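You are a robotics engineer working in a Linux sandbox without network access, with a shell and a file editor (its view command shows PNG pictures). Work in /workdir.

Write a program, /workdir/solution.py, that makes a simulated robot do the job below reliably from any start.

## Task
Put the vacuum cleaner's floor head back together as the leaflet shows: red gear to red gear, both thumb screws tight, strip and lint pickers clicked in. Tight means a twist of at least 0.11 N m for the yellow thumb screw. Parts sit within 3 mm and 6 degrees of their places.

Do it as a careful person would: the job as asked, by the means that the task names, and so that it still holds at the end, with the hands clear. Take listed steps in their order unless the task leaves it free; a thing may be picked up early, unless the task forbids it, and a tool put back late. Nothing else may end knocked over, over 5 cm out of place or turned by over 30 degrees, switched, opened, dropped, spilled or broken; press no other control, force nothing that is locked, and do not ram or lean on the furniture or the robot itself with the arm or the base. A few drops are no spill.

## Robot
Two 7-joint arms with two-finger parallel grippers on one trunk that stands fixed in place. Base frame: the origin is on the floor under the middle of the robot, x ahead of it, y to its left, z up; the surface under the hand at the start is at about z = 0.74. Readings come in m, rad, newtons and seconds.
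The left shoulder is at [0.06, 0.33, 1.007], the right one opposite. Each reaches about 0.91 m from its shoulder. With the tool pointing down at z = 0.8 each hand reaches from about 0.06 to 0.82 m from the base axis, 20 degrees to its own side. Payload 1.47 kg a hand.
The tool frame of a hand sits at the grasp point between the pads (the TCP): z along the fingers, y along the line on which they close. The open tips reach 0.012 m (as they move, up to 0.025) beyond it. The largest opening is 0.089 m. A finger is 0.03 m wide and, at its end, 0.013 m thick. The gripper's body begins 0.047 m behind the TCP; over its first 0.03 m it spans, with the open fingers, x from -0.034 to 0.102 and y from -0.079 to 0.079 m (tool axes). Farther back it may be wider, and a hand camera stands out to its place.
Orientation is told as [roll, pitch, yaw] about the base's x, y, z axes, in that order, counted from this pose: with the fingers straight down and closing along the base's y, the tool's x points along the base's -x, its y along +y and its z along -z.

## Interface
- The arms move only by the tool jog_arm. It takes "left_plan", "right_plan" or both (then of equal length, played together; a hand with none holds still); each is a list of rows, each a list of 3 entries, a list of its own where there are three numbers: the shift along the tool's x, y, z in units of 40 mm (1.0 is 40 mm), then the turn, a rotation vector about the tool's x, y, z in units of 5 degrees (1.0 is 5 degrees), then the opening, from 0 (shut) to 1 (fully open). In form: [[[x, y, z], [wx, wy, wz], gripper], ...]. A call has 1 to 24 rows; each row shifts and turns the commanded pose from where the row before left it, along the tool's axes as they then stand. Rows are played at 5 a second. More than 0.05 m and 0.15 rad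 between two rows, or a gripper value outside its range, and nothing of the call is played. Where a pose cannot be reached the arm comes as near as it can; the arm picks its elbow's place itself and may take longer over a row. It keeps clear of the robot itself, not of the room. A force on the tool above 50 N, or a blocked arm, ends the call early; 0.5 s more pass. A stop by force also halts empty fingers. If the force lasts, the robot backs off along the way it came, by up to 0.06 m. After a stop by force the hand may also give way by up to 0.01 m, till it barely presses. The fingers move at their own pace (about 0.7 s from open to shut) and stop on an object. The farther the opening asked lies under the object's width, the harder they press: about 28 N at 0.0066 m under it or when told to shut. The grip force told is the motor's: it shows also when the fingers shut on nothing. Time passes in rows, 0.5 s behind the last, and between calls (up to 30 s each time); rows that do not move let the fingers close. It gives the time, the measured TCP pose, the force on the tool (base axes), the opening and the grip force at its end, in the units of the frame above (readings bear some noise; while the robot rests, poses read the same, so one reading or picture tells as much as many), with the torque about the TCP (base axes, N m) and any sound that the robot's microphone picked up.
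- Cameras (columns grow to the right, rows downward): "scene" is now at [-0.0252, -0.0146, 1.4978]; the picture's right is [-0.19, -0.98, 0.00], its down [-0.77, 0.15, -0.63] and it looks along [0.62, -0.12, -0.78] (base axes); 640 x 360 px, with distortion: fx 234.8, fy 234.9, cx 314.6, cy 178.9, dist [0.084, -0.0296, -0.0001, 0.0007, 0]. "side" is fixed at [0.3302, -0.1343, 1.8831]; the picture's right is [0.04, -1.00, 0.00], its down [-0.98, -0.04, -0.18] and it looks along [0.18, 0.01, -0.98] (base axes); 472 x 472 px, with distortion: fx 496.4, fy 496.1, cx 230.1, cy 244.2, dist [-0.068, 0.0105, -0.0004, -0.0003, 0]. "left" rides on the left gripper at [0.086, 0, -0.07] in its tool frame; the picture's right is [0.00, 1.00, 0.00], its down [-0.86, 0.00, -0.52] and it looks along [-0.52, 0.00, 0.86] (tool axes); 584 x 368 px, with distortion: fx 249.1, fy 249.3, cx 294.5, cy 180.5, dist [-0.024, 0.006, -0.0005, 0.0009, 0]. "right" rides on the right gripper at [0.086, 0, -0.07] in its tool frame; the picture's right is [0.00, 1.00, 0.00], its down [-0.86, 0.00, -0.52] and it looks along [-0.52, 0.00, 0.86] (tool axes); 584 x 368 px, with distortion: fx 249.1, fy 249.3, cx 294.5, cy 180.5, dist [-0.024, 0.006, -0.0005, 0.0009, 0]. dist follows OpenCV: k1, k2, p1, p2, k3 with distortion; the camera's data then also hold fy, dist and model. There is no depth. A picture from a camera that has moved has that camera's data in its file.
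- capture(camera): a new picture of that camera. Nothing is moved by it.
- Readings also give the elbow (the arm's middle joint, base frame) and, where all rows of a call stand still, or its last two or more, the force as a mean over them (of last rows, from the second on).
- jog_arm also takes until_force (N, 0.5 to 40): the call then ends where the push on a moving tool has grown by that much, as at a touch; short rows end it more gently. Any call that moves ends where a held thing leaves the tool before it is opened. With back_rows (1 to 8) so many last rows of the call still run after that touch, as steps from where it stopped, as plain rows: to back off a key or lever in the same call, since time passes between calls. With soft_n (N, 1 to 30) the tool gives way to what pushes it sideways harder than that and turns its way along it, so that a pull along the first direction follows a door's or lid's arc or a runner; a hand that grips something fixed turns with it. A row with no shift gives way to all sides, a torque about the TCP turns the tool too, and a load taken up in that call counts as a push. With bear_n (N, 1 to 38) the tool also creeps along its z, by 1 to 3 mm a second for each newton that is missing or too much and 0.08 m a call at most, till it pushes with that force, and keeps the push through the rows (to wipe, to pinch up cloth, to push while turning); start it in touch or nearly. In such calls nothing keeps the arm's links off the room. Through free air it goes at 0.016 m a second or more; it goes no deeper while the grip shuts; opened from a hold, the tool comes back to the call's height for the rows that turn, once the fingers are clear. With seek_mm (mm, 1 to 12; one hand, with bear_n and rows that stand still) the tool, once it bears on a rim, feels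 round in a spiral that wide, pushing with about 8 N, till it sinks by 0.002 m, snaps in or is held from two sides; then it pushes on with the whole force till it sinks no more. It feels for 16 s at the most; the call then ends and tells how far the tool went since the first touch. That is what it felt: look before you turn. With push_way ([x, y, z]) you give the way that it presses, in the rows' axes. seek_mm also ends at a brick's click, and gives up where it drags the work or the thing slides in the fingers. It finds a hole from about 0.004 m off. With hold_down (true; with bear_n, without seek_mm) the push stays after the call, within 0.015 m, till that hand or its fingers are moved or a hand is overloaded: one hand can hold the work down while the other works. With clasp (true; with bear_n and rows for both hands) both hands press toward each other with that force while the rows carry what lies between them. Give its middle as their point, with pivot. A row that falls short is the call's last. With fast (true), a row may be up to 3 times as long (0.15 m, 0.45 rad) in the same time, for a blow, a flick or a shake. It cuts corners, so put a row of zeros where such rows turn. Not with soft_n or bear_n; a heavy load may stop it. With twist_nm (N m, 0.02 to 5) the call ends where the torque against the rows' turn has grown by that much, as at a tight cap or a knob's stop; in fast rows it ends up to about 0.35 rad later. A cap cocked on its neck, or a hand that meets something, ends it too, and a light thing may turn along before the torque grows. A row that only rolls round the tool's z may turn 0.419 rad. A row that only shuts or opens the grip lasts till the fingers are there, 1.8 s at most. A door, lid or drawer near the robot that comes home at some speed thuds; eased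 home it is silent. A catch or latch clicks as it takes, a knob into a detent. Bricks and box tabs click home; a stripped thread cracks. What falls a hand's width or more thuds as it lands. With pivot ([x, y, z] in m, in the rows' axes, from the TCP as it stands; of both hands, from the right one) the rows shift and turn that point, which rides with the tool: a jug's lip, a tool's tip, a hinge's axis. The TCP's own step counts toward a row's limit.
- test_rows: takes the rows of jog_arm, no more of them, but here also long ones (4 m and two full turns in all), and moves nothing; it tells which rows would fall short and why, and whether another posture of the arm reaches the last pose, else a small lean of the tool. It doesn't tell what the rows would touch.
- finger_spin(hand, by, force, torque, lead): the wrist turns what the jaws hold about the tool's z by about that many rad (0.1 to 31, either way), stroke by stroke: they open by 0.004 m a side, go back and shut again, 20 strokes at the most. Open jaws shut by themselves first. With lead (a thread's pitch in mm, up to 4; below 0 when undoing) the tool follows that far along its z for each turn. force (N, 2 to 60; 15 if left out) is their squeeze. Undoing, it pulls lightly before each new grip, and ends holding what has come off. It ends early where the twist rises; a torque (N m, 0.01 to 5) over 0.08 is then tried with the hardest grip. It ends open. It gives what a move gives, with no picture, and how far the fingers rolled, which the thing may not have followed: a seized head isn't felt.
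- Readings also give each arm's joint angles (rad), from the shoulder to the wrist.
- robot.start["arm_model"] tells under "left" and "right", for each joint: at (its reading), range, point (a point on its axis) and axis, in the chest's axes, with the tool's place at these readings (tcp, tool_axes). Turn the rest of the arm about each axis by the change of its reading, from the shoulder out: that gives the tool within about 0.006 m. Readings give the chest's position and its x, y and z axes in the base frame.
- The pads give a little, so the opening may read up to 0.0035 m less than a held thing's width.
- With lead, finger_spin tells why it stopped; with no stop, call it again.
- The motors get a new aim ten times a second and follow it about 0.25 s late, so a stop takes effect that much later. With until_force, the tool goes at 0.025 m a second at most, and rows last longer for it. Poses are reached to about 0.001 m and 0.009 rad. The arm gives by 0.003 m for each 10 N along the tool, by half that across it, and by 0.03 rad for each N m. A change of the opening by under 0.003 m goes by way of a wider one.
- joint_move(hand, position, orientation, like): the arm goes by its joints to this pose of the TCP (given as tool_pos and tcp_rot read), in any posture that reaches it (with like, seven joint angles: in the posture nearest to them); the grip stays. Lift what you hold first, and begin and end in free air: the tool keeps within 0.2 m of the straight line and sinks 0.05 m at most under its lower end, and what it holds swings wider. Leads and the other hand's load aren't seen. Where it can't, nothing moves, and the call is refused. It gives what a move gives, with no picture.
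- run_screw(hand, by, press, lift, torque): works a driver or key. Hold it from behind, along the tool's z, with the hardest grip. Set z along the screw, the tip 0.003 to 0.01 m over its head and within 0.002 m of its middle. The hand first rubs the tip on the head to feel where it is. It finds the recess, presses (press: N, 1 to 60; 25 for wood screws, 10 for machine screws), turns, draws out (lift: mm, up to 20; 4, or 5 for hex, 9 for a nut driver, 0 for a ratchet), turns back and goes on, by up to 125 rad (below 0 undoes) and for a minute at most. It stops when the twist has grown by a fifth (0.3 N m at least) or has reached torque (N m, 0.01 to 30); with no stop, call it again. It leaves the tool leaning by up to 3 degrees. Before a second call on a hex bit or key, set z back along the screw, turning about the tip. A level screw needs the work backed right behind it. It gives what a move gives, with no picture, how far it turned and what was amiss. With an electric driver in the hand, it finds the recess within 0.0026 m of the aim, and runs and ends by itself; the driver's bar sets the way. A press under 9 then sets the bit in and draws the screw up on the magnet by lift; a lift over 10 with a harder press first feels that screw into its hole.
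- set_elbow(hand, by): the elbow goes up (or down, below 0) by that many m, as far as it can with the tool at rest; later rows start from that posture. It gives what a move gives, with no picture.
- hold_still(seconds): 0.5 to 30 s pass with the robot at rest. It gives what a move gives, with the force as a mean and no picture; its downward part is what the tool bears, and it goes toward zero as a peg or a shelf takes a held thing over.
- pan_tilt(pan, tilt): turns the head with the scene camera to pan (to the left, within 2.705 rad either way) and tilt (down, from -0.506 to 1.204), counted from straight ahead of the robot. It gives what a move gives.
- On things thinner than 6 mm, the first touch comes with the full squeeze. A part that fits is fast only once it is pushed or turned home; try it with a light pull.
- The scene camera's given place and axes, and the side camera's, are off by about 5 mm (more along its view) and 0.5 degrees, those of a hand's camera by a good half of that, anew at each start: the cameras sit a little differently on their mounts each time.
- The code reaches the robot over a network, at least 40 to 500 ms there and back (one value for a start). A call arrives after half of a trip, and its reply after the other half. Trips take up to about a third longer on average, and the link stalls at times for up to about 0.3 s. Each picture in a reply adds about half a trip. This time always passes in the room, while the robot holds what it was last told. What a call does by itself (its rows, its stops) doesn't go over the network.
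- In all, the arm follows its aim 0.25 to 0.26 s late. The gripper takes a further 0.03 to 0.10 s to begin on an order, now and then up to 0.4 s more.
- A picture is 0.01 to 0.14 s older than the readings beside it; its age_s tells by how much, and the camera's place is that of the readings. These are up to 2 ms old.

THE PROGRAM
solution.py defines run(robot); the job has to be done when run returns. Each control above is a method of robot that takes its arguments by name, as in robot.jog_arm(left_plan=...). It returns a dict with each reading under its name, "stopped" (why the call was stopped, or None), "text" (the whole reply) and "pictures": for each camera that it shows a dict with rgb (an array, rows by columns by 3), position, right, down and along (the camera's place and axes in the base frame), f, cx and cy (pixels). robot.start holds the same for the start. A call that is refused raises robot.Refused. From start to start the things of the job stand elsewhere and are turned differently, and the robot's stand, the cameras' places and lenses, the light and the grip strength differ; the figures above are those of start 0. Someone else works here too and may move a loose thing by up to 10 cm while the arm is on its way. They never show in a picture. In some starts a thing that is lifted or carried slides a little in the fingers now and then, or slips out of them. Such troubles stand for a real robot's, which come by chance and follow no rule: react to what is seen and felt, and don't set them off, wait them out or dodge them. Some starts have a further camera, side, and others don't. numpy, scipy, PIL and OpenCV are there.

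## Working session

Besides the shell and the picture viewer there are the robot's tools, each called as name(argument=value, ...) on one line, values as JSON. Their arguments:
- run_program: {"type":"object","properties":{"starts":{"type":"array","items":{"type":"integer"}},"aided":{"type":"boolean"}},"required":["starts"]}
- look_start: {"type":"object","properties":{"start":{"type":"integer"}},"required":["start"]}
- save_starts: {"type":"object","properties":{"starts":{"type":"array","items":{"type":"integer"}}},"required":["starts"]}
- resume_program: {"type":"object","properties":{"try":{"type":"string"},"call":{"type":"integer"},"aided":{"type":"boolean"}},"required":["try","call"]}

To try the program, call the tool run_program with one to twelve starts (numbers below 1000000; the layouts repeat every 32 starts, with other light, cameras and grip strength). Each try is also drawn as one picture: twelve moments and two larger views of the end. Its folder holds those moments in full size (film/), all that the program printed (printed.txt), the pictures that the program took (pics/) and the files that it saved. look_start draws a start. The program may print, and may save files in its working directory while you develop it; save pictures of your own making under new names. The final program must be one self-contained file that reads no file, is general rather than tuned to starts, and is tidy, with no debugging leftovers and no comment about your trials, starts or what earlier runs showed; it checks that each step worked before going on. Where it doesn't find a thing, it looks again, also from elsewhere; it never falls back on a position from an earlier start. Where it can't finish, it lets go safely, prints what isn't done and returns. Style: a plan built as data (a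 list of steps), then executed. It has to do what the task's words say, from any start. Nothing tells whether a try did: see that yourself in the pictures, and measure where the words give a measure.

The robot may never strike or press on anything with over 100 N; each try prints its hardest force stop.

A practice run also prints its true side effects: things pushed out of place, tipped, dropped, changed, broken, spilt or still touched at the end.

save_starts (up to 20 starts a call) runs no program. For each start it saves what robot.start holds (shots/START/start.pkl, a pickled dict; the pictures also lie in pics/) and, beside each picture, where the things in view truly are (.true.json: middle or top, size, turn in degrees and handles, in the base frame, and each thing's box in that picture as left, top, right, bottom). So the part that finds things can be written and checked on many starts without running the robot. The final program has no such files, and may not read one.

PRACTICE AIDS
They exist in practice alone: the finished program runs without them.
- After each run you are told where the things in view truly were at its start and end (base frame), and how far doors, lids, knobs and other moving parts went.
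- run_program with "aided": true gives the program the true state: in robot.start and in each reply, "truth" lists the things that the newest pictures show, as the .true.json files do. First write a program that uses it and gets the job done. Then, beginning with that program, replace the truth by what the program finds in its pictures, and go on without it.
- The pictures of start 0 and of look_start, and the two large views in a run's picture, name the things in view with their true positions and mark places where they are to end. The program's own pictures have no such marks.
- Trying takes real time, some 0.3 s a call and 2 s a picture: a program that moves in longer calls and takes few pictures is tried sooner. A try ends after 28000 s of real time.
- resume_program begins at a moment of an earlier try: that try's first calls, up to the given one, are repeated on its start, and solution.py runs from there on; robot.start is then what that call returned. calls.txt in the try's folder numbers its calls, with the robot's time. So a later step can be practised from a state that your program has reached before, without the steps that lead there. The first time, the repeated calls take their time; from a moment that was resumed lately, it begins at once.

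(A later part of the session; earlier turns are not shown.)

```bash
cd /workdir && cat src/f_find.py src/f_finf.py src/g_plan.py
```

```text
# ------------------------------------------------------------------ finding things

WORK_AREA = (np.array([0.55, -0.1, 0.0]), np.array([0.45, 0.75]))   # middle and half sizes
BEYOND_DOUBT, SURE = 0.55, 0.42   # scores that prove a thing in any pose, and an upright one
LIKELY, NESTED = 0.32, 0.2        # scores that bear out a thing expected there, and one in its nest


def is_small(kind):
    return (kind.shape.high - kind.shape.low).max() < 60 * MM


def resting(kind, rest):
    """The pose of a thing that rests at the origin with this turn."""
    return pose(-UP * kind.shape.lowest(rest).round(3)) @ rest


def paint(kind, where):
    """The kind's colours, each with points that show it; white takes on the wood's hue unless it faces up."""
    for colour, points in kind.paint:
        points = apply(where, points)
        yield colour, points[points[:, 2] > points[:, 2].max() - 3 * MM] if colour == 'white' else points


def paint_share(views, kind, where, others=()):
    """How far the views show the kind's colours where they should be, from 0 to 1."""
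    shares = []
    for colour, points in paint(kind, where):
        seen = np.concatenate([view.read(view.share(colour), view.project(points[view.clear(points, others)]))
                               for view in views])
        if len(seen):
            shares.append(np.clip(seen.mean() / 0.6, 0, 1))
    return float(np.mean(shares)) if shares else 0.5


def best_views(views, kind, where, others=(), count=3):
    """Those of the views that show a thing largest."""
    points = apply(where, kind.shape.points[::len(kind.shape.points) // 60 + 1])
    worth = np.array([view.clear(points, others).mean() / np.linalg.norm(view.camera[:3, 3] - where[:3, 3])
                      for view in views])
    return [views[i] for i in np.argsort(-worth)[:count] if worth[i] > max(0.3 * worth.max(), 0.3)]


def recognise(views, kind, guess, spread=ON_TABLE, others=(), frame=None):
    """Fits a kind's shape near the guess; the score counts both its edges and its colours."""
    views = best_views(views, kind, guess, others)
    if not views:
        return Fit(guess, 0.0)
    where, score = fit(views, kind.shape, guess, spread, others, frame)
    return Fit(where, score * paint_share(views, kind, where, others))


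def shares_at(views, colour, points, others=()):
    """The colour's share at points near one level, and how well each of the points was seen."""
    total, weight = np.zeros(points.shape[:-1]), np.zeros(points.shape[:-1])
    for view in views:
        pixels = view.project(points)
        seen = view.within(pixels) & (view.read(view.open_to(points[..., 2].min(), others), pixels / 4) > 0.5)
        worth = seen / ((points - view.camera[:3, 3]) ** 2).sum(axis=-1)
        total += worth * view.read(view.share(colour), pixels)
        weight += worth
    return total / np.maximum(weight, 1e-9), weight > 0


def level_grid(area, height, cell):
    (x, y, _), (across_x, across_y) = area
    grid = np.mgrid[x - across_x:x + across_x:cell, y - across_y:y + across_y:cell, height:height + 1]
    return np.moveaxis(grid[..., 0], 0, -1)


def patches(views, kind, rest, level, area, others, count):
    """Places where a patch of the kind's colour and outline shows; each with its likely poses, the best first."""
    shape, rest, small = kind.shape, resting(kind, rest), is_small(kind)
    cell, yaw_step = (2.5 * MM, 20) if small else (5 * MM, 5)
    colour, points = next(paint(kind, rest))
    above = points[:, 2].mean()
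    grid = level_grid(area, level + above, cell)
    share, seen = shares_at(views, colour, grid, others)
    share = np.where(seen, share - 0.4, 0).astype(np.float32)

    half = int(np.linalg.norm(shape.points, axis=1).max() / cell) + 7
    size, back = 2 * half + 1, inverse(rest)
    cells = np.mgrid[-half:half + 1, -half:half + 1, -1:0].reshape(3, -1).T * cell
    outline = shape.hides(apply(back, cells), apply(back, 100 * UP), 0.5 * MM).reshape(size, size).astype(np.float32)
    surround = cv2.dilate(outline, np.ones((11, 11))) - cv2.dilate(outline, np.ones((5, 5) if small else (3, 3)))
    pattern = outline / outline.sum() - surround / surround.sum()
    repeats = sum(abs((rest @ alike @ back)[2, 2] - 1) < 1e-6 for alike in kind.alike)
    yaws = np.arange(0, 360 / repeats, yaw_step)
    turned = (cv2.warpAffine(pattern, cv2.getRotationMatrix2D((half, half), yaw, 1), (size, size)) for yaw in yaws)
    merits = np.array([cv2.filter2D(share, -1, one, borderType=cv2.BORDER_CONSTANT) for one in turned])

    best = merits.max(axis=0)
    least = max(0.2, 0.4 * best.max())
    for _ in range(count):
        i, j = np.unravel_index(best.argmax(), best.shape)
        if best[i, j] < least:
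            return
        near = np.s_[max(i - 4, 0):i + 5, max(j - 4, 0):j + 5]
        by_yaw = merits[(slice(None),) + near].reshape(len(yaws), -1)
        tops = by_yaw.max(axis=1)
        peaks = (tops > 0.7 * best[i, j]) & (small | (tops == grey_dilation(tops, 7, mode='wrap')))
        places = grid[near].reshape(-1, 3)[by_yaw.argmax(axis=1)] - UP * above
        yield [pose(places[k]) @ turn(z=yaws[k]) @ rest for k in np.argsort(-tops) if peaks[k]]
        best[np.linalg.norm(grid - grid[i, j], axis=-1) < (20 * MM if small else 90 * MM)] = 0


def overlaps(shape, where, others, margin):
    """Whether the shape reaches into one of the others, each grown by the margin (m)."""
    points = apply(where, shape.points)
    for other, place in others:
        local = apply(inverse(place), points)
        near = ((local >= other.low - margin) & (local <= other.high + margin)).all(axis=1)
        if near.any() and other.holds(local[near], margin).any():
            return True
    return False


def touches(shape, where, others, margin):
    """Whether a shape comes within the margin (mm) of one of the others."""
    return overlaps(shape, where, others, margin * MM) or any(
        overlaps(other, place, [(shape, where)], margin * MM) for other, place in others)


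def stands_out(views, kind, where, table, others):
    """How far a thing shows amid the table's wood, and whole if it is small, from 0 to 1."""
    angles = np.radians(np.arange(0, 360, 15))
    ways = np.c_[np.cos(angles), np.sin(angles), 0 * angles]
    points = apply(where, kind.shape.points)
    around = points[(points @ ways.T).argmax(axis=0)] + 12 * MM * ways
    around[:, 2] = table
    hiding = [(kind.shape, where), *others]
    wood = np.concatenate([np.ones(3)] + [view.read(view.share('wood'), view.project(around[view.clear(around, hiding)]))
                                          for view in views]).mean()
    whole = max(view.clear(points, others).mean() for view in views) if is_small(kind) else 1.0
    return float(min(wood / 0.7, 1) * min(whole / 0.7, 1))


def search(views, kind, table, area, others, count=1):
    """Fits of up to so many things of a kind that lie on the table or on a base, the best first."""
    found = []
    for rest, level in itertools.product(kind.rests, (table, table + 4.7 * MM) if is_small(kind) else [table]):
        for guesses in patches(views, kind, rest, level, area, others, 2 * count + 4):
            if level > table and not overlaps(kind.shape, raised(guesses[0], -3), others, 1 * MM):
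                continue
            spread = (11, 11, 0, 0, 0, 10) if is_small(kind) else (12, 12, 0, 0, 0, 3)
            rough = max((recognise(views, kind, guess, spread, others) for guess in guesses), key=lambda f: f.score)
            where, score = recognise(views, kind, rough.pose, (3, 3, 0, 0, 0, 4), others)
            found.append(Fit(where, score * stands_out(views, kind, where, table, others)))
    kept = []
    for candidate in sorted(found, key=lambda f: -f.score):
        if len(kept) < count and not overlaps(kind.shape, candidate.pose, others, -1.5 * MM) and not any(
                gap(candidate.pose, other.pose)[0] < 20 for other in kept):
            kept.append(candidate)
    return kept


def search_leaflet(views, table, others):
    """The Fit of the leaflet, which stands behind the work and faces the robot; its print tells."""
    grid = np.mgrid[0.5:1.05:0.006, -0.6:0.4:0.008, table:table + 1].reshape(3, -1).T
    guesses = []
    for yaw in range(-126, -53, 3):
        turned, merit = turn(z=yaw) @ LEAFLET.rests[0], np.ones(len(grid))
        for colour, points in LEAFLET.paint:
            likely = merit >= 0.2 * merit.max()
            share, seen = shares_at(views, colour, grid[likely, None] + apply(turned, points))
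            merit[~likely] = 0
            merit[likely] *= np.maximum((share - 0.7 * seen).mean(axis=1), 0)
        guesses.append((merit.max(), pose(grid[merit.argmax()]) @ turned))
    guesses.sort(key=lambda guess: -guess[0])
    return max((recognise(views, LEAFLET, guess, (8, 8, 0, 0, 0, 3), others) for _, guess in guesses[:8]),
               key=lambda found: found.score)


# ------------------------------------------------------------------ finding a part in any pose

DIRECTIONS = 8
ROLLS = {ROLLER.name: [0], STRIP.name: (0, 45, 90, 135), PLATE.name: (0, 7, -7, 14, -14)}   # of the long parts
SQUARE = [pose(turn=vector) for vector in Rotation.create_group('O').as_rotvec()]


def tilt_of(kind, where):
    """How far (degrees) a part is from upright."""
    return np.degrees(np.arccos(np.clip(max(where[2, :3] @ alike[:3, 2] for alike in kind.alike), -1, 1)))


def same_pose(kind, A, B, millimetres, degrees):
    return any(agree(A @ alike, B, millimetres, degrees) for alike in kind.alike)


@functools.lru_cache(maxsize=None)
def all_turns(name):
    """Orientations that cover all in which a small part may lie, each differing visibly from the others."""
    kind = PARTS[name]
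    corners = np.array(list(itertools.product(*zip(kind.shape.low, kind.shape.high))))[:4] - kind.shape.centre
    turns = np.vstack([[(turn(z=yaw) @ square)[:3, :3] for yaw in range(0, 90, 2) for square in SQUARE],
                       Rotation.random(40000, random_state=0).as_matrix()])
    tree, left = cKDTree((turns @ corners.T).reshape(len(turns), -1)), np.ones(len(turns), bool)
    alikes = np.array([alike[:3, :3] @ corners.T for alike in kind.alike])
    chosen = []
    for i, one in enumerate(turns):
        if left[i]:
            chosen.append(pose(turn=Rotation.from_matrix(one).as_rotvec()))
            for near in tree.query_ball_point((one @ alikes).reshape(len(alikes), -1), 8 * MM):
                left[near] = False
    return chosen


def turns_near(kind, yaw):
    """Orientations in which a long part may lie with about this yaw, either way round."""
    return [turn(z=yaw + more + about) @ turn(y=pitch) @ turn(x=roll)
            for more in range(-6, 7, 2) for about in ([0] if kind is STRIP else (0, 180))
            for pitch in range(-18, 19, 3) for roll in ROLLS[kind.name]]


def edge_maps(view, border):
    """For each direction a padded image that is 1 on edges across it, and falls off beside them."""
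    across, down = (cv2.Sobel(view.levels, -1, k, 1 - k) * np.float32((1, 1.5, 1.5)) / 8 for k in (1, 0))
    slopes = np.array([np.linalg.norm(across * np.cos(angle) + down * np.sin(angle), axis=2)
                       for angle in np.arange(DIRECTIONS) * np.pi / DIRECTIONS]) / view.levels[..., 0]
    strength = np.clip((slopes - 0.015) / 0.06, 0, 1) * (slopes / (slopes.max(axis=0) + 1e-6)) ** 4
    falloff = -(np.mgrid[-3:4, -3:4] ** 2).sum(axis=0) / 18
    maps = grey_dilation(strength, structure=falloff[None]).astype(np.float32)
    return np.pad(maps, ((0, 0), (border, border), (border, border)))


def likely_poses(views, kind, turns, centre, reach, table):
    """For each turn the place within reach (m) of a centre whose edges and colour suit the views; the best first."""
    grid = np.mgrid[-1:1:21j, -1:1:21j, -1:1:21j].reshape(3, -1).T * reach + centre
    grid = grid[grid[:, 2] > table]
    tinted = np.mean([view.read(cv2.GaussianBlur(view.share(kind.paint[0][0]), (0, 0), 5), view.project(grid))
                      for view in views], axis=0)
    prepared = []
    for view in views:
        shifts = np.clip(np.round(view.project(grid) - view.project(centre)).astype(int), -100, 100)
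        prepared.append((view, edge_maps(view, 100), shifts.min(axis=0), shifts - shifts.min(axis=0)))
    found = []
    for turned in turns:
        where, merit = pose(centre) @ turned @ pose(-kind.shape.centre), 0
        for view, maps, first, shifts in prepared:
            _, pixels, normals = view.edges(kind.shape, where)
            directions = np.round(np.arctan2(*normals.T[::-1]) / np.pi * DIRECTIONS).astype(int) % DIRECTIONS
            width, height = shifts.max(axis=0) + 1
            some = list(zip(np.round(pixels).astype(int) + first + 100, directions))[::len(pixels) // 60 + 1]
            image = sum((maps[k, y:y + height, x:x + width] for (x, y), k in some), np.zeros((height, width), np.float32))
            merit = merit + image[shifts[:, 1], shifts[:, 0]] / max(len(some), 20)
        above_table = kind.shape.lowest(where) - centre[2] + grid[:, 2] > table - 4 * MM
        merit = merit * (0.6 + 0.4 * np.minimum(tinted / 0.5, 1)) * above_table
        found.append(Fit(moved(where, grid[merit.argmax()] - centre), merit.max() / len(views)))
    return sorted(found, key=lambda f: -f.score)


def fit_freely(views, kind, guess, others):
    """Refines all six numbers of a pose."""
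    frame = pose(apply(guess, kind.shape.centre))
    inner = inverse(frame) @ guess
    x, score = solve_edges(lambda n: [(view, kind.shape, frame @ nudge(n) @ inner, others) for view in views],
                           (6, 6, 6, 15, 15, 15), (5, 5, 4, 3) + FINE)
    return Fit(frame @ nudge(x) @ inner, score)


def plausibility(kind, where, table, others):
    """About 1 if a part can lie so; less if it floats or sinks into something, more if it is upright."""
    def meets(lift, margin):
        there = raised(where, lift)
        return kind.shape.lowest(there) < table or touches(kind.shape, there, others, margin)

    sunk = sum(meets(lift, -1.0) for lift in (0.8, 1.6, 2.6, 4.0))
    return 0.85 ** sunk * (1.0 if meets(-2.5, 0.5) else 0.7) * (1.12 if tilt_of(kind, where) < 8 else 1.0)


def tidied(kind, where, table):
    """The pose with a round part's y axis level, and set square on the table if it nearly is."""
    if kind in (ROLLER, WHEEL):
        where = where @ turn(x=np.degrees(np.arctan2(-where[2, 1], where[2, 2])))
    elif kind is SCREW:
        where = where @ turn(z=np.degrees(np.arctan2(where[2, 1], where[2, 0])))
    if abs(kind.shape.lowest(where) - table) > 2 * MM:
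        return where
    axis = where[:3, np.abs(where[2, :3]).argmax()]
    if abs(axis[2]) > np.cos(np.radians(5 if is_small(kind) else 1)):
        centre = apply(where, kind.shape.centre)
        where = pose(centre, np.cross(axis, UP) * np.sign(axis[2])) @ pose(-centre) @ where
    return moved(where, UP * (table - kind.shape.lowest(where)))


def identify(views, kind, lead, table, others):
    """Fits of a part that lies in any pose near the lead, as views from several sides show it."""
    turns = all_turns(kind.name) if is_small(kind) else turns_near(kind, yaw_of(lead))
    rough = likely_poses(views, kind, turns, np.maximum(lead[:3, 3], (-9, -9, table + 20 * MM)), 25 * MM, table)
    turns = [pose(turn=turn_of(where)) for where, _ in rough[:len(rough) // 2]]
    found = []
    for guess, _ in likely_poses(views, kind, turns, apply(rough[0].pose, kind.shape.centre), 12 * MM, table)[:14]:
        where, score = fit_freely(views, kind, guess, others)
        tinted = 0.5 + 0.5 * paint_share(views, kind, where, others)
        found.append(Fit(tidied(kind, where, table), score * tinted * plausibility(kind, where, table, others)))
    return found


def leads(view, kind, table, area, things):
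    """Rough poses of the middles of whatever shows in a part's colour and size, the likeliest first."""
    alike = [thing.body for thing in things if thing.kind.paint[0][0] in (kind.paint[0][0], 'ink')]
    eye = view.camera[:3, 3]
    for guesses in patches([view], kind, UPRIGHT, table, area, alike, 6):
        seen = apply(guesses[0], np.array([*kind.shape.centre[:2], next(paint(kind, UPRIGHT))[1][:, 2].mean()]))
        heights = np.arange(table + 50 * MM, table, -MM)
        ray = eye + (seen - eye) * ((heights - eye[2]) / (seen[2] - eye[2]))[:, None]
        met = np.any([thing.kind.shape.holds(apply(inverse(thing.pose), ray)) for thing in things] + [heights < table + 3 * MM], axis=0)
        yield pose(ray[max(met.argmax() - 10, 0)]) @ turn(z=yaw_of(guesses[0]))


# ------------------------------------------------------------------ choosing hand and grasp

Grasp = namedtuple('Grasp', 'tool width cost rock')   # tool: its pose in the part's frame
Hold = namedtuple('Hold', 'tool gap cost')            # likewise; gap: the opening to come with, or the height to let go at
Move = namedtuple('Move', 'cost arm thing grasp hold place')
LEANS = (0, 10, -10, 20, -20, 30, -30, 40)
MOST_LEAN = 50.5
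FALLEN = 15.0   # degrees from upright
SPARE_OPENING = (14, 8)


def grasps(anchor, width, inset, yaws=(0, 180), leans=LEANS, slides=(0,), cost=0.0):
    """Grasps whose pads cover the anchor, inset mm from their tips, slid and leant along the pads."""
    return [Grasp(shift(*anchor) @ turn(z=yaw) @ turn(y=lean) @ shift(slide, 0, tip_reach(width) - inset) @ TOOL_DOWN,
                  width, cost + abs(lean) / 10 + abs(slide) / 8, np.eye(4))
            for yaw in yaws for lean in leans for slide in slides]


def off_centre(distance, y, z, width, inset, cost=0.0):
    """Grasps of a long part from which the camera sees its nearer end."""
    return [grasp for side, yaw in ((-1, 0), (1, 180))
            for grasp in grasps((side * distance, y, z), width, inset, [yaw], LEANS[:5], cost=cost)]


def rocked(some, degrees, cost):
    """The grasps made by a hand that leans across the pads, which rock the part to themselves."""
    return [grasp._replace(cost=grasp.cost + cost, rock=turn(x=side * degrees)) for grasp in some for side in SIDES]


def all_round(heights, width, yaw, insets, cost=4.0):
    """Grasps from every side that close along one of a part's level axes."""
    return [grasp._replace(cost=cost + (insets[0] - inset) / 2 + abs(slide) / 5)
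            for height, inset, slide in itertools.product(heights, insets, (0, 5, -5, 10, -10))
            for grasp in grasps((0, 0, height), width, inset, [yaw], range(-170, 181, 10), [slide])]


SLIDES = (0, 3, -3, 7, -7)
GRASPS = {
    BLOCK.name: (grasps((0, 0, 25), 23.7, 4.3, slides=SLIDES) + grasps((0, 0, 26.5), 23.7, 3, slides=SLIDES, cost=1)
                 + grasps((0, 0, 24), 13.8, 5, (90, 270), slides=SLIDES, cost=2)),
    ROLLER.name: off_centre(42, 0, 0, 29.5, 5) + off_centre(15, 0, 0, 29.5, 5, 2) + off_centre(42, 0, 0, 29.5, 2.5, 2),
    WHEEL.name: grasps((0, 0, 9), 14, 3, (90,), [0]) + grasps((0, 0, 11), 14, 2.5, (90,), [0], cost=2),
    PLATE.name: off_centre(45, CHANNEL, 14.5, 11.5, 3.3) + off_centre(20, CHANNEL, 14.5, 11.5, 3.3, 2),
    SCREW.name: grasps((0, 0, 19.5), 22.4, 3.5, [0], slides=(0, 5, -5)),
    STRIP.name: (off_centre(25, 0, 14.5, 4, 3.7) + off_centre(0, 0, 14.5, 4, 3.7, 2)
                 + rocked(off_centre(25, 0, 14.5, 4, 3.7), 9, 3)),
    PICKER.name: (grasps((0, 0, 8), 11.8, 3.3, slides=(0, 7, -7)) + grasps((0, 0, 9), 11.8, 1, slides=SLIDES, cost=1.5)
                  + grasps((0, 0, 8), 33.6, 3.3, (90, 270), slides=SLIDES, cost=2))}
GRASPS_IF_FALLEN = {
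    BLOCK.name: all_round((22, 15, 8), 23.7, 0, (5, 2)) + all_round((22, 15, 8), 13.8, 90, (5, 2)),
    WHEEL.name: all_round([0], 39.8, 0, (6, 3)),
    SCREW.name: all_round([19], 22.4, 0, (4, 2)),
    PICKER.name: all_round([6], 33.6, 90, (3.5, 1.5)) + all_round([6], 11.8, 0, (3.5, 1.5), 7.0)}
BY_THE_EDGES = [Grasp(shift(-distance, 0, 8.8) @ turn(x=90) @ shift(z=tip_reach(17.6) - inset) @ TOOL_DOWN,
                      17.6, (5 - inset) / 2 + abs(distance - 60) / 20, np.eye(4))
                for distance in (60, 75, 45, 30) for inset in (3.5, 0.3)]   # of a strip that lies flat
FINGER_TIPS = (grasps((0, 0, 0), 0, 0, [0], [0], (0, 7, -7, 12, -12))
               + [tip for side in SIDES for tip in grasps((0, 0, 0), 0, 0, [0], (side * 15, side * 25, side * 35),
                                                          (-side * 14, -side * 18), cost=2)])


def lean_of(tool):
    return np.degrees(np.arccos(np.clip(-tool[2, 2], -1, 1)))


def hand_fits(tool, opening, table, others, margin):
    hand = hand_shape(round(opening))
    return hand.lowest(tool) > table + 1.5 * MM and not touches(hand, tool, others, margin)


def reachable(arm, alikes, where, tool):
    """The like tool poses in a part's frame that the arm reaches, with their costs, cheapest first."""
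    found = []
    for alike in alikes:
        goal = where @ alike @ tool
        lean = lean_of(goal)
        if lean <= MOST_LEAN:
            spare = -max(arm.overreach(goal), arm.overreach(raised(goal, 25))) / MM
            wrist = np.linalg.norm((backed(goal, WRIST_BEHIND / MM)[:3, 3] - arm.shoulder)[:2]) / MM
            if spare > 3 and wrist > 180 and not any(agree(goal, bad, 15, 8) for bad in arm.shunned):
                found.append((lean / 10 + max(25 - spare, 0) / 8 + max(340 - wrist, 0) / 40
                              + arm.wrist_spins(goal)[0][0] / 400, alike @ tool))
    return sorted(found, key=lambda pair: pair[0])[:24]


def hold_to_take(thing, width, choices, table, others):
    """The best Hold among the choices that takes the thing, or None."""
    best = None
    for cost, tool in choices:
        goal = thing.pose @ tool
        for extra, spare, margin in ((0, SPARE_OPENING[0], 4), (0.3, SPARE_OPENING[0], 1.2), (1, SPARE_OPENING[1], 1.2)):
            if ((best is None or cost + extra < best.cost) and hand_fits(goal, width + spare, table, others, margin)
                    and not touches(hand_shape(round(width + spare)), goal, [thing.body], 0)):
                best = Hold(tool, width + spare, cost + extra)
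    return best


def hold_to_place(place, width, choices, let_go, table, others, margin=1.0):
    """The best Hold among the choices that brings a part to within let_go mm of a place, or None."""
    best = None
    for cost, tool in choices:
        for stop in np.linspace(0, let_go, 3 if let_go else 1):
            if (best is None or cost + stop / 8 < best.cost) and hand_fits(
                    raised(place @ tool, stop), width + 2, table, others, margin):
                best = Hold(tool, stop, cost + stop / 8)
    return best


def best_move(arms, thing, places, let_go, table, others):
    """The cheapest Move that brings the thing in one go to one of the places (costs and Things), or None."""
    kind, best = thing.kind, Move(np.inf, *[None] * 5)
    further = GRASPS_IF_FALLEN.get(kind.name, []) if tilt_of(kind, thing.pose) > FALLEN else []
    for grasp, arm in itertools.product(sorted(GRASPS[kind.name] + further, key=lambda g: g.cost), arms):
        if best.cost < grasp.cost:
            break
        starts = reachable(arm, kind.alike, thing.pose, grasp.rock @ grasp.tool)
        taking = functools.lru_cache(lambda: hold_to_take(thing, grasp.width, starts, table, others))
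        for extra, place in places if starts else ():
            ends = reachable(arm, kind.alike, place.pose, grasp.tool)
            if not ends or best.cost < extra + grasp.cost + starts[0][0] + ends[0][0]:
                continue
            if not taking():
                break
            putting = hold_to_place(place.pose, grasp.width, ends, let_go, table, others)
            if putting and extra + grasp.cost + taking().cost + putting.cost < best.cost:
                best = Move(extra + grasp.cost + taking().cost + putting.cost, arm, thing, grasp, taking(), place)
    return best if best.arm else None


def best_finger(arms, point, travel, table, others):
    """The hand and the tool pose whose shut tips rest on a point (a level pose) and can travel on from there."""
    options = [(tip.cost + cost + gap(arm.aim, point)[0] / 300, arm, point @ tool) for tip in FINGER_TIPS for arm in arms
               for cost, tool in reachable(arm, ANY_YAW, point, tip.tool)]
    for _, arm, goal in sorted(options, key=lambda option: option[0]):
        if all(hand_fits(moved(goal, share * travel), 0, table, others, 1.5) for share in (0, 0.5, 1)):
            return arm, goal
    raise Trouble('no finger gets at the part')
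```

```bash
cd /workdir && cat src/h_bench.py src/z_run.py exp/dev.py
```

```text
# ------------------------------------------------------------------ the bench and what lies on it

TABLE = 0.74
LADEN, UNLADEN = (13.0, 25.0), (38.0, 85.0)   # mm to a row, and least height over the table
HEADROOM = 12.0                                # mm over the things
PARKING = {'left': tool_pose((0.28, 0.52, 1.0), 70), 'right': tool_pose((0.32, -0.50, 1.0), -70)}
PARKED_JOINTS = (-35, -40, 0, 140, 0, 80, -125)
OVERVIEWS = {     # x and y looked at, distance, slant
    'right': [(0.56, -0.50, 0.38, 12), (0.84, -0.17, 0.47, 45), (0.50, -0.12, 0.38, 12)],
    'left': [(0.52, 0.28, 0.30, 15), (0.72, 0.10, 0.30, 25), (0.40, 0.06, 0.30, 10)]}
MOUNT_VIEWS = [(40, 45), (130, 10), (260, 25), (80, 30), (310, 40), (180, 5)]   # yaw from the arm's line, slant
CLOSE_VIEWS = [(30, 30), (130, 22), (280, 28), (80, 35), (330, 35), (190, 10)]
FAR_VIEWS = [[(35, 15), (340, 25)], [(115, 20), (270, 20)]]
HUNTING_GROUND = [np.array([x, y, TABLE]) for x in (0.34, 0.54, 0.74) for y in (-0.64, -0.40, -0.16, 0.08, 0.32)]


class Thing:
    """A thing on the bench; one that sits in a place made for it goes wherever its base goes."""

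    def __init__(self, kind, where, base=None):
        self.kind, self.base = kind, base
        self.pose = where
        self.felt, self.sounds = False, ''   # whether a finger has tried its seat, and what it has sounded like

    @property
    def pose(self):
        return self.base.pose @ self.local if self.base else self.local

    @pose.setter
    def pose(self, where):
        self.local = inverse(self.base.pose) @ where if self.base else where

    @property
    def centre(self):
        return apply(self.pose, self.kind.shape.centre)

    @property
    def body(self):
        return self.kind.shape, self.pose


class Load:
    """A part in a hand; held is its pose in the tool frame, seen the same as the camera renders it."""

    def __init__(self, kind, width, held, origin):
        self.kind, self.width, self.origin = kind, width, origin
        self.held, self.seen, self.marks = held, held, None

    def _fit(self, view, reach, swing):
        found = fit([view], self.kind.shape, view.tool @ self.seen, (reach, 0.4, reach, 0.4, swing, 0.4),
                    frame=view.tool @ shift(z=20))
        return Fit(inverse(view.tool) @ found.pose, found.score)

    def _support(self, view, seen):
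        """How many of the edges in memory show where this pose puts them, from 0 to 1."""
        points, normals, offsets = self.marks
        pixels = view.project(apply(view.tool @ seen, points)) + offsets[:, None] * normals
        misses, strength = view.nearest_steps(pixels, normals, 1.8)
        return np.mean((strength > 0.04) * np.exp(-(misses / 0.6) ** 2))

    def memorise(self, view):
        """Learns how the part looks as it is held."""
        self.seen = self._fit(view, 2, 2).pose
        points, pixels, normals = view.edges(self.kind.shape, view.tool @ self.seen)
        offsets, strength = view.nearest_steps(pixels, normals, 1.8)
        strong = strength >= min(0.08, np.median(strength))
        self.marks = points[strong], normals[strong], offsets[strong]
        note('memorise', delta(self.seen, self.held))  #dev

    def follow(self, view):
        """Takes in how far the part has slid in the fingers."""
        now, score = self._fit(view, 5, 9)
        gain = self._support(view, now) - self._support(view, self.seen)
        note('follow', delta(now, self.seen), 'score %.2f gain %.2f of %.2f' % (score, gain, self._support(view, now)))  #dev
        if score > LIKELY and gain > 0.08:
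            self.held, self.seen = now @ inverse(self.seen) @ self.held, now
            self.memorise(view)


class Bench:
    """Knows where things are, looks for them, and moves the hands among them."""

    def __init__(self, robot):
        self.arms = [Arm(robot, 'right'), Arm(robot, 'left')]
        self.table = TABLE
        self.things, self.tight, self.overview = [], [], []
        self.last_seen, self.missed = {}, []   # where missing kinds were; Things that a grasp did not bear out

    def all(self, kind):
        return [thing for thing in self.things if thing.kind is kind]

    def missing(self, kind):
        return kind.count - len(self.all(kind))

    def bodies(self, *left_out):
        return [thing.body for thing in self.things if thing not in left_out]

    @property
    def housing(self):
        return self.all(HOUSING)[0]

    def forget(self, thing):
        """Counts a thing as missing, with all that sits on it."""
        for one in [one for one in self.things if thing in (one, one.base)]:
            self.things.remove(one)
            self.last_seen[one.kind.name] = one.centre

    # -- moving

    def clearing(self, aim, carried, least):
        """The lowest height of a tool pose at which the carried shapes pass over the table and its things."""
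        points = np.vstack([apply(aim @ held, shape.points[::3]) for shape, held in carried])
        below = np.full(len(points), self.table + least * MM)
        for shape, where in self.bodies(*self.all(LEAFLET)):
            back = inverse(where)
            over = crosses(apply(back, points * (1, 1, 0)), apply(back, where[:3, 3] + 100 * UP),
                           shape.centre, (shape.high - shape.low) / 2 + 15 * MM)
            below[over] = np.maximum(below[over], apply(where, shape.points[::5])[:, 2].max() + HEADROOM * MM)
        return aim[2, 3] + (below - points[:, 2]).max()

    def _way(self, arm, goal, carried, spin, back):
        """Aims that lead to over the goal, no farther out than x = back, and those that descend to it."""
        step, least = LADEN if arm.load else UNLADEN
        first, second = (moved(T, (min(back - T[0, 3], 0), 0, 0)) for T in (arm.aim, goal))
        aims = ([arm.aim] + arm.line(arm.aim, first, step) + arm.line(first, second, step, spin)
                + arm.line(second, goal, step))
        heights = np.array([max(self.clearing(arm.drawn_in(T), carried, least), min(arm.aim[2, 3], goal[2, 3]))
                            for T in aims])
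        heights[[0, -1]] = np.maximum(heights[[0, -1]], (arm.aim[2, 3], goal[2, 3]))
        rows = np.arange(len(aims))
        heights = (heights - 0.7 * step * MM * np.maximum(abs(rows - rows[:, None]) - 1, 0)).max(axis=1)
        aims = [arm.drawn_in(moved(T, UP * (height - T[2, 3]))) for T, height in zip(aims, heights)]
        return arm.line(arm.aim, aims[0], step) + aims[1:], arm.line(aims[-1], goal, 0.7 * step)

    def _route(self, arm, goal, opening, beyond):
        """Aims that lead over the things and past the leaflet to the goal, from where beyond is in reach."""
        carried = arm.carried(opening)
        leaflets = [leaflet.body for leaflet in self.all(LEAFLET)]
        backs = [np.inf] + [where[0, 3] - room for _, where in leaflets for room in (0.13, 0.24)]
        for _, spin in arm.wrist_spins(goal):
            ways = functools.lru_cache(lambda back: self._way(arm, goal, carried, spin, back))
            for margin, back in itertools.product((12, 2), backs):
                across, descent = ways(back)
                if not any(touches(shape, T @ held, leaflets, margin) for T in across for shape, held in carried):
                    if arm.can_follow(across + descent + arm.line(goal, beyond) + [beyond]):
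                        return across, descent
                    break
        arm.shunned.append(beyond)
        raise Trouble(f'the {arm.side} hand finds no way')

    def go(self, arm, goal, opening=None, beyond=None):
        """Brings a hand to the goal, while the other one waits aside."""
        for other in self.arms:
            if other is not arm:
                self.park(other)
        if abs(arm.joints[2]) > 60:
            self.park(arm)
        self.travel(arm, goal, opening, beyond)
        arm.raise_elbow()

    def park(self, arm):
        parking = PARKING[arm.side]
        if not agree(arm.aim, parking, 30, 10):
            try:
                self.travel(arm, parking)
            except Trouble:
                arm.move(arm.drawn_in(moved(arm.aim, UP * max(parking[2, 3] - arm.aim[2, 3], 0))), 20, until_force=15)
        if abs(arm.joints[2]) > 20 or not agree(arm.aim, parking, 30, 10):
            arm.swing(parking, PARKED_JOINTS)

    def travel(self, arm, goal, opening=None, beyond=None):
        goal = arm.drawn_in(goal)
        over, descent = self._route(arm, goal, opening or 0, goal if beyond is None else beyond)
        stopped = arm.play(over + descent if opening is None else over)
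        if opening is not None and not stopped:
            arm.asked = opening
            stopped = arm.play(descent + [goal])
        if stopped or not agree(arm.pose, goal, 10, 4):
            raise Trouble(f'the {arm.side} hand was held up on its way: {stopped}')

    def glance(self, arm, target, distance, facing, slant):
        """A view of the target; facing is the camera's yaw from the line that leads there from the shoulder."""
        bearing = np.degrees(np.arctan2(*(target - arm.shoulder)[1::-1]))
        yaw = bearing + facing * (1 if arm.side == 'left' else -1)
        goal = arm.drawn_in(viewpoint(target, distance, yaw, slant))
        goal[2, 3] = max(goal[2, 3], self.clearing(goal, arm.carried(FULL_OPENING), 55))
        self.go(arm, goal, FULL_OPENING)
        return arm.look()

    def glances(self, target, distance, sides):
        """Views of the target from those of the sides (facing and slant) that the nearer hand gets to."""
        arm = min(self.arms, key=lambda one: np.linalg.norm(target - one.shoulder) + gap(one.aim, pose(target))[0] * MM / 5)
        for facing, slant in sides:
            try:
                yield self.glance(arm, target, distance, facing, slant)
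            except Trouble:
                continue

    # -- looking

    def look_over(self, arm):
        views = []
        for x, y, distance, slant in OVERVIEWS[arm.side]:
            self.go(arm, viewpoint(np.array([x, y, self.table]), distance, 0, slant), FULL_OPENING)
            views.append(arm.look())
        arm.lens.learn_wood(views, self.table)
        self.overview += views

    def calibrate(self, arm):
        """Learns how a hand's camera is mounted, and where the housing is, from three sides."""
        views = []
        for facing, slant in MOUNT_VIEWS:
            try:
                views.append(self.glance(arm, self.housing.pose[:3, 3] + 25 * MM * UP, 0.2, facing, slant))
            except Trouble:
                continue
            if len(views) >= 3:
                where, score = fit_mount(views[-3:], HOUSING.shape, self.housing.pose, (10, 10, 1, 0, 0, 3))
                note('mount', arm.side, show(arm.lens.mount), 'H', show(where), '%.2f' % score)  #dev
                if score > 0.55:
                    self.housing.pose = where
                    return
        arm.lens.mount = np.eye(4)
        self.forget(self.housing)
        raise Trouble('the housing does not show as expected')

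    def spot(self, kind, views, area):
        """Adds those missing things of a kind that the views show upright. Returns whether all are known."""
        self._admit(self._in_nests(kind, views), LIKELY)
        if self.missing(kind) and kind is LEAFLET:
            where, score = search_leaflet(views, self.table, self.bodies())
            self._admit([(score, Thing(kind, where))], LIKELY)
        elif self.missing(kind):
            fits = search(views, kind, self.table, area, self.bodies(), self.missing(kind))
            self._admit([(score, Thing(kind, where)) for where, score in fits], SURE)
        return not self.missing(kind)

    def _in_nests(self, kind, views):
        """Scores and Things for a kind's nests."""
        base_kind, nests = NESTS.get(kind.name, (None, []))
        along = 5 if is_small(kind) else 8
        fits = [(base, recognise(views, kind, base.pose @ nest, (along, 3, 0, 0, 0, 2), self.bodies(), base.pose @ nest))
                for base in self.all(base_kind) for nest in nests]
        return [(score * LIKELY / NESTED if kind is WHEEL else score, Thing(kind, where, base)) for base, (where, score) in fits]

    def _trust(self, score, thing):
        """A score, lowered for grasps that missed this pose, raised for a stand that shows where it did before."""
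        kind = thing.kind
        misses = sum(other.kind is kind and same_pose(kind, thing.pose, other.pose, 8, 20) for other in self.missed)
        again = kind.name not in PARTS and np.linalg.norm(thing.centre - self.last_seen.get(kind.name, 0)) < 5 * MM
        return score * 0.8 ** misses * (1.4 if again else 1.0)

    def _admit(self, candidates, least):
        """Adds the best of the candidates (scores and Things) as far as they are missing."""
        for score, thing in sorted(((self._trust(*one), one[1]) for one in candidates), key=lambda one: -one[0]):
            kind = thing.kind
            if self.missing(kind) and all(np.linalg.norm(other.centre - thing.centre) > 11 * MM for other in self.all(kind)):
                note('admit' if score > least else 'doubt', kind.name, show(thing.pose), 'nest' * bool(thing.base), '%.2f' % score)  #dev
                if score <= least:
                    if score > 0.25:
                        self.last_seen.setdefault(kind.name, thing.centre)
                    return
                self.things.append(thing)

    def _inspect(self, kind, lead):
        """Scores and Things for a part near a lead, seen closely from three sides."""
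        views = list(itertools.islice(self.glances(lead[:3, 3], 0.16 if is_small(kind) else 0.28, CLOSE_VIEWS), 3))
        if len(views) < 2:
            return []
        note('inspect', kind.name, show(lead))  #dev
        nested = [(1.15 * score, thing) for score, thing in self._in_nests(kind, views)]
        fits = sorted(identify(views, kind, lead, self.table, self.bodies()), key=lambda found: -found.score)
        return nested + [(score, Thing(kind, where)) for where, score in fits]

    def _follow_leads(self, kind, view, area, near, followed):
        """Inspects what looks like a part in a view, unless it is among the places followed up before."""
        ranked = sorted(enumerate(leads(view, kind, self.table, area, self.things)),
                        key=lambda pair: pair[0] + np.linalg.norm(pair[1][:3, 3] - near) / 0.07)
        candidates = []
        for lead in [lead for _, lead in ranked if lead[0, 3] > self.housing.pose[0, 3] - 0.14][:3]:
            if self.missing(kind) and all(gap(lead, other)[0] > 20 for other in followed):
                followed.append(lead)
                candidates += self._inspect(kind, lead)
                self._admit(candidates, BEYOND_DOUBT)
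        self._admit(candidates, LIKELY + 0.04)

    def _comb(self, kind, view, area, near, followed):
        """Searches one view for a kind; a stand goes before and with the parts that sit on it."""
        if kind.name in NESTS:
            for base in self.all(NESTS[kind.name][0]):
                if view.clear(apply(base.pose, base.kind.shape.points), self.bodies(base)).mean() > 0.5:
                    self.confirm(base, view)
            self.hunt(NESTS[kind.name][0])
        if kind.name in PARTS:
            self._follow_leads(kind, view, area, near, followed)
        elif self.spot(kind, [view], area):
            for name in (name for name, (base_kind, _) in NESTS.items() if base_kind is kind):
                self._admit(self._in_nests(PARTS[name], [view]), SURE)

    def hunt(self, kind):
        """Looks from ever more places, and from two sides, till all things of a kind are known."""
        near = self.last_seen.get(kind.name, WORK_AREA[0]) * (1, 1, 0) + self.table * UP
        targets = [near] + sorted(HUNTING_GROUND, key=lambda target: np.linalg.norm(target - near))
        distance = 0.27 if is_small(kind) or kind is HOLDER else 0.38
        for sides in FAR_VIEWS:
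            followed = []
            for target in targets:
                if not self.missing(kind):
                    return
                for view in itertools.islice(self.glances(target, distance, [(0, 45)] if kind is LEAFLET else sides), 1):
                    self._comb(kind, view, (target, (0.8 * distance, 0.8 * distance)), near, followed)
        if self.missing(kind):
            raise Stuck(f'no {kind.name} is to be found')

    def _refine(self, thing, view, least, hiding):
        """Whether the view shows a thing about where it is thought to be; if so, its pose is corrected."""
        reach = 16 if thing.kind is WHEEL and not thing.base else 9   # a loose wheel rarely keeps still
        where, score = recognise([view], thing.kind, thing.pose, (reach, reach, 0, 0, 0, 10 if is_small(thing.kind) else 3),
                                 self.bodies(thing) + hiding)
        note('confirm', thing.kind.name, delta(where, thing.pose, 1), '%.2f' % score)  #dev
        if score > (least if agree(where, thing.pose, 4, 8) else SURE):
            thing.pose = where
            return True
        return False

    def confirm(self, thing, view, hiding=()):
        """Refines a loose thing's pose, or forgets the thing if the view doesn't show it there."""
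        base_stands = thing.base is not None and self._refine(thing.base, view, LIKELY, list(hiding))
        if self._refine(thing, view, NESTED if base_stands else LIKELY, list(hiding)):
            return True
        self.forget(thing if base_stands or thing.base is None else thing.base)
        return False

    @property
    def outermost(self):
        """The housing, or the plate once that covers it."""
        return next((plate for plate in self.all(PLATE) if plate.base), self.housing)

    def _shift_housing(self, where):
        self.housing.pose = where @ inverse(self.outermost.pose) @ self.housing.pose

    def sight_housing(self, view, spread, hiding=()):
        """Refines the housing's pose, which the view has to bear out within the spread (mm)."""
        top = self.outermost
        where, score = recognise([view], top.kind, top.pose, (spread, spread, 0, 0, 0, spread / 3),
                                 self.bodies(top) + list(hiding))
        note('housing', delta(where, top.pose, 1), '%.2f' % score)  #dev
        if score <= (LIKELY if agree(where, top.pose, 2.5, 1) else SURE):
            raise Trouble('the housing is not where it was')
        self._shift_housing(where)

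    def find_housing(self):
        """Makes sure where the housing is, with empty hands."""
        top = self.outermost
        for view in self.glances(top.pose[:3, 3], 0.3, CLOSE_VIEWS[:3]):
            try:
                return self.sight_housing(view, 9)
            except Trouble:
                for where, score in search([view], top.kind, top.pose[2, 3], (top.pose[:3, 3], (0.17, 0.17)), []):
                    note('housing sought', delta(where, top.pose, 1), '%.2f' % score)  #dev
                    if score > SURE:
                        return self._shift_housing(where)

    def free_spots(self, near):
        """Level poses on bare wood, no nearer to the table's edge than the housing; the nearest to a point first."""
        middle = self.housing.pose[:3, 3] + (0.1, 0, 0)
        grid = level_grid((middle, (0.11, 0.48)), self.table, 0.03).reshape(-1, 3)
        share, seen = shares_at(self.overview, 'wood', grid[:, None] + patch((-40, 0, 40), (-40, 0, 40), [0]))
        grid = grid[(share * seen).mean(axis=1) > 0.5]
        return [pose(point) for point in grid[np.argsort(np.linalg.norm(grid - near, axis=1))]]


# ------------------------------------------------------------------ the plan

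def pair(x, y, z):
    return [shift(side * x, y, z) for side in SIDES]


ON_PLATE = 27.0 + DECK
BLOCKS_IN = Seating(BLOCK, pair(*SOCKET, FLOOR), 11.2, 7, [(0, 0, 29.7)], False)
ROLLER_IN = Seating(ROLLER, [shift(0, SOCKET[1], 28.5)], 10.4, 4, [(-75, 0, 14.7), (75, 0, 14.7)], False)
WHEELS_IN = Seating(WHEEL, pair(*FORKS, 30.2), 14.8, 3, [(0, 0, 19.9)], False)
PLATE_ON = Seating(PLATE, [shift(z=27)], 15.0, 3, [(-88, CHANNEL, 17.7), (88, CHANNEL, 17.7)], False)
SCREWS_IN = Seating(SCREW, pair(*BOSS, ON_PLATE - 9), 9.0, 4, [], False)
STRIP_IN = Seating(STRIP, [shift(0, CHANNEL, ON_PLATE)], 7.7, 0, [(-60, 0, 17.6), (60, 0, 17.6)], True)
PICKERS_IN = Seating(PICKER, pair(*POCKET, ON_PLATE), 3.0, 0, [(0, 0, 14)], True)
PLAN = [   # what, how, and with which figures, in the leaflet's order
    ('find the parts', survey, []),
    ('bearing blocks into their sockets', build_in, [BLOCKS_IN]),
    ('roller into the blocks, red gear to red gear', build_in, [ROLLER_IN]),
    ('wheels into their forks', build_in, [WHEELS_IN]),
    ('sole plate onto the housing', build_in, [PLATE_ON]),
    ('thumb screws in and tight', tighten, [SCREWS_IN, 0.17]),
    ('strip clicked into its channel', build_in, [STRIP_IN]),
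    ('lint pickers clicked into their pockets', build_in, [PICKERS_IN])]


def recover(bench):
    """After trouble the hands are freed, and the housing is found again."""
    for arm in bench.arms:
        if not any(attempt(put_away, bench, arm) for _ in range(2)):
            let_down(bench, arm)
    if bench.all(HOUSING):
        bench.find_housing()


def carry_out(bench, action, figures):
    """Whether a step got done, at the first attempt or a later one."""
    try:
        for _ in range(10):
            if attempt(action, bench, *figures):
                return True
            recover(bench)
    except Stuck as reason:
        print(f'  {reason}')
    return False


def run(robot):
    bench = Bench(robot)
    dev_start(bench)  #dev
    for number, (title, action, figures) in enumerate(PLAN):
        note('=====', title)  #dev
        if not carry_out(bench, action, figures):
            print('Not done:', '; '.join(step[0] for step in PLAN[number:]))
            break
    else:
        print('The floor head is together.')
    for arm in bench.arms:
        attempt(bench.park, arm)
    dev_end(bench)  #dev

import pickle,sys,builtins
_LOG=open('log.txt','w'); _T=[0.0]; _LOOKS=[]; _LAST=[None]; _R=[None]
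def note(*a): _LOG.write('%6.1f '%_T[0]+' '.join(map(str,a))+'\n'); _LOG.flush()
def print(*a): note('PRINT',*a); builtins.print('%.0f'%_T[0],*a)
def _f(v): return '['+' '.join('%.1f'%x for x in v)+']'
def show(T): return _f(T[:3,3]*1e3)+_f(np.degrees(turn_of(T)))
def delta(A,B,world=0):
    if world: return _f((A[:3,3]-B[:3,3])*1e3)+_f(np.degrees(turn_of(A@inverse(B))))
    return show(shift(z=-20)@A@inverse(B)@shift(z=20))
def st(a,tag='',g=None):
    r=a.reply
    note('  ',tag,delta(a.pose,g,1) if g is not None else show(a.pose),'F',_f(a.force),'w %.1f'%a.opening,[l[:150] for l in r['text'].split('\n') if l and not l.startswith(('t:','left','right','chest','head pan','stopped in row'))] or '', 'STOP' if r['stopped'] else '')
class Spy:
    def __init__(s,r): s.__dict__['r']=r
    def __getattr__(s,k):
        f=getattr(s.r,k)
        if k in('start','Refused'): return f
        def g(**a):
            r=f(**a); _T[0]=r.get('t',_T[0]) or _T[0]
            if k=='capture': _LAST[0]=r
            if k=='test_rows' and 'would fall short' in r['text']: note('test_rows',r['text'][:260].replace('\n',' | '))
            for l in r['text'].split('\n'):
                if l.startswith('heard'): note('   ',l)
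            return r
        return g
_init=Arm.__init__
def _dev_init(self,robot,*a,**k): _init(self,Spy(robot),*a,**k)
Arm.__init__=_dev_init
_look=Arm.look
def _dev_look(self):
    v=_look(self); d={k:x for k,x in _LAST[0]['pictures'][self.side].items() if k!='rgb'}
    b=_R[0]
    d.update(tcp=self.pose,joints=self.reading('joint angles'),side=self.side,opening=self.opening+(3 if self.load else 0),t=_T[0],mount=self.lens.mount,wood=self.lens.wood,things=[(t.kind.name,t.pose,t.base and t.base.kind.name) for t in b.things],load=self.load and (self.load.kind.name,self.load.held,self.load.seen),truth=_LAST[0].get('truth'))
    note('look #%d'%len(_LOOKS),self.side,'j',' '.join('%.0f'%x for x in np.degrees(self.reading('joint angles')))); _LOOKS.append(d); pickle.dump(_LOOKS,open('looks.pkl','wb'))
    return v
Arm.look=_dev_look
def dev_start(b): _R[0]=b
def check_truth(b): pass
def dev_end(b): note('END',[(t.kind.name,show(t.pose)) for t in b.things if t.kind is HOUSING])
```

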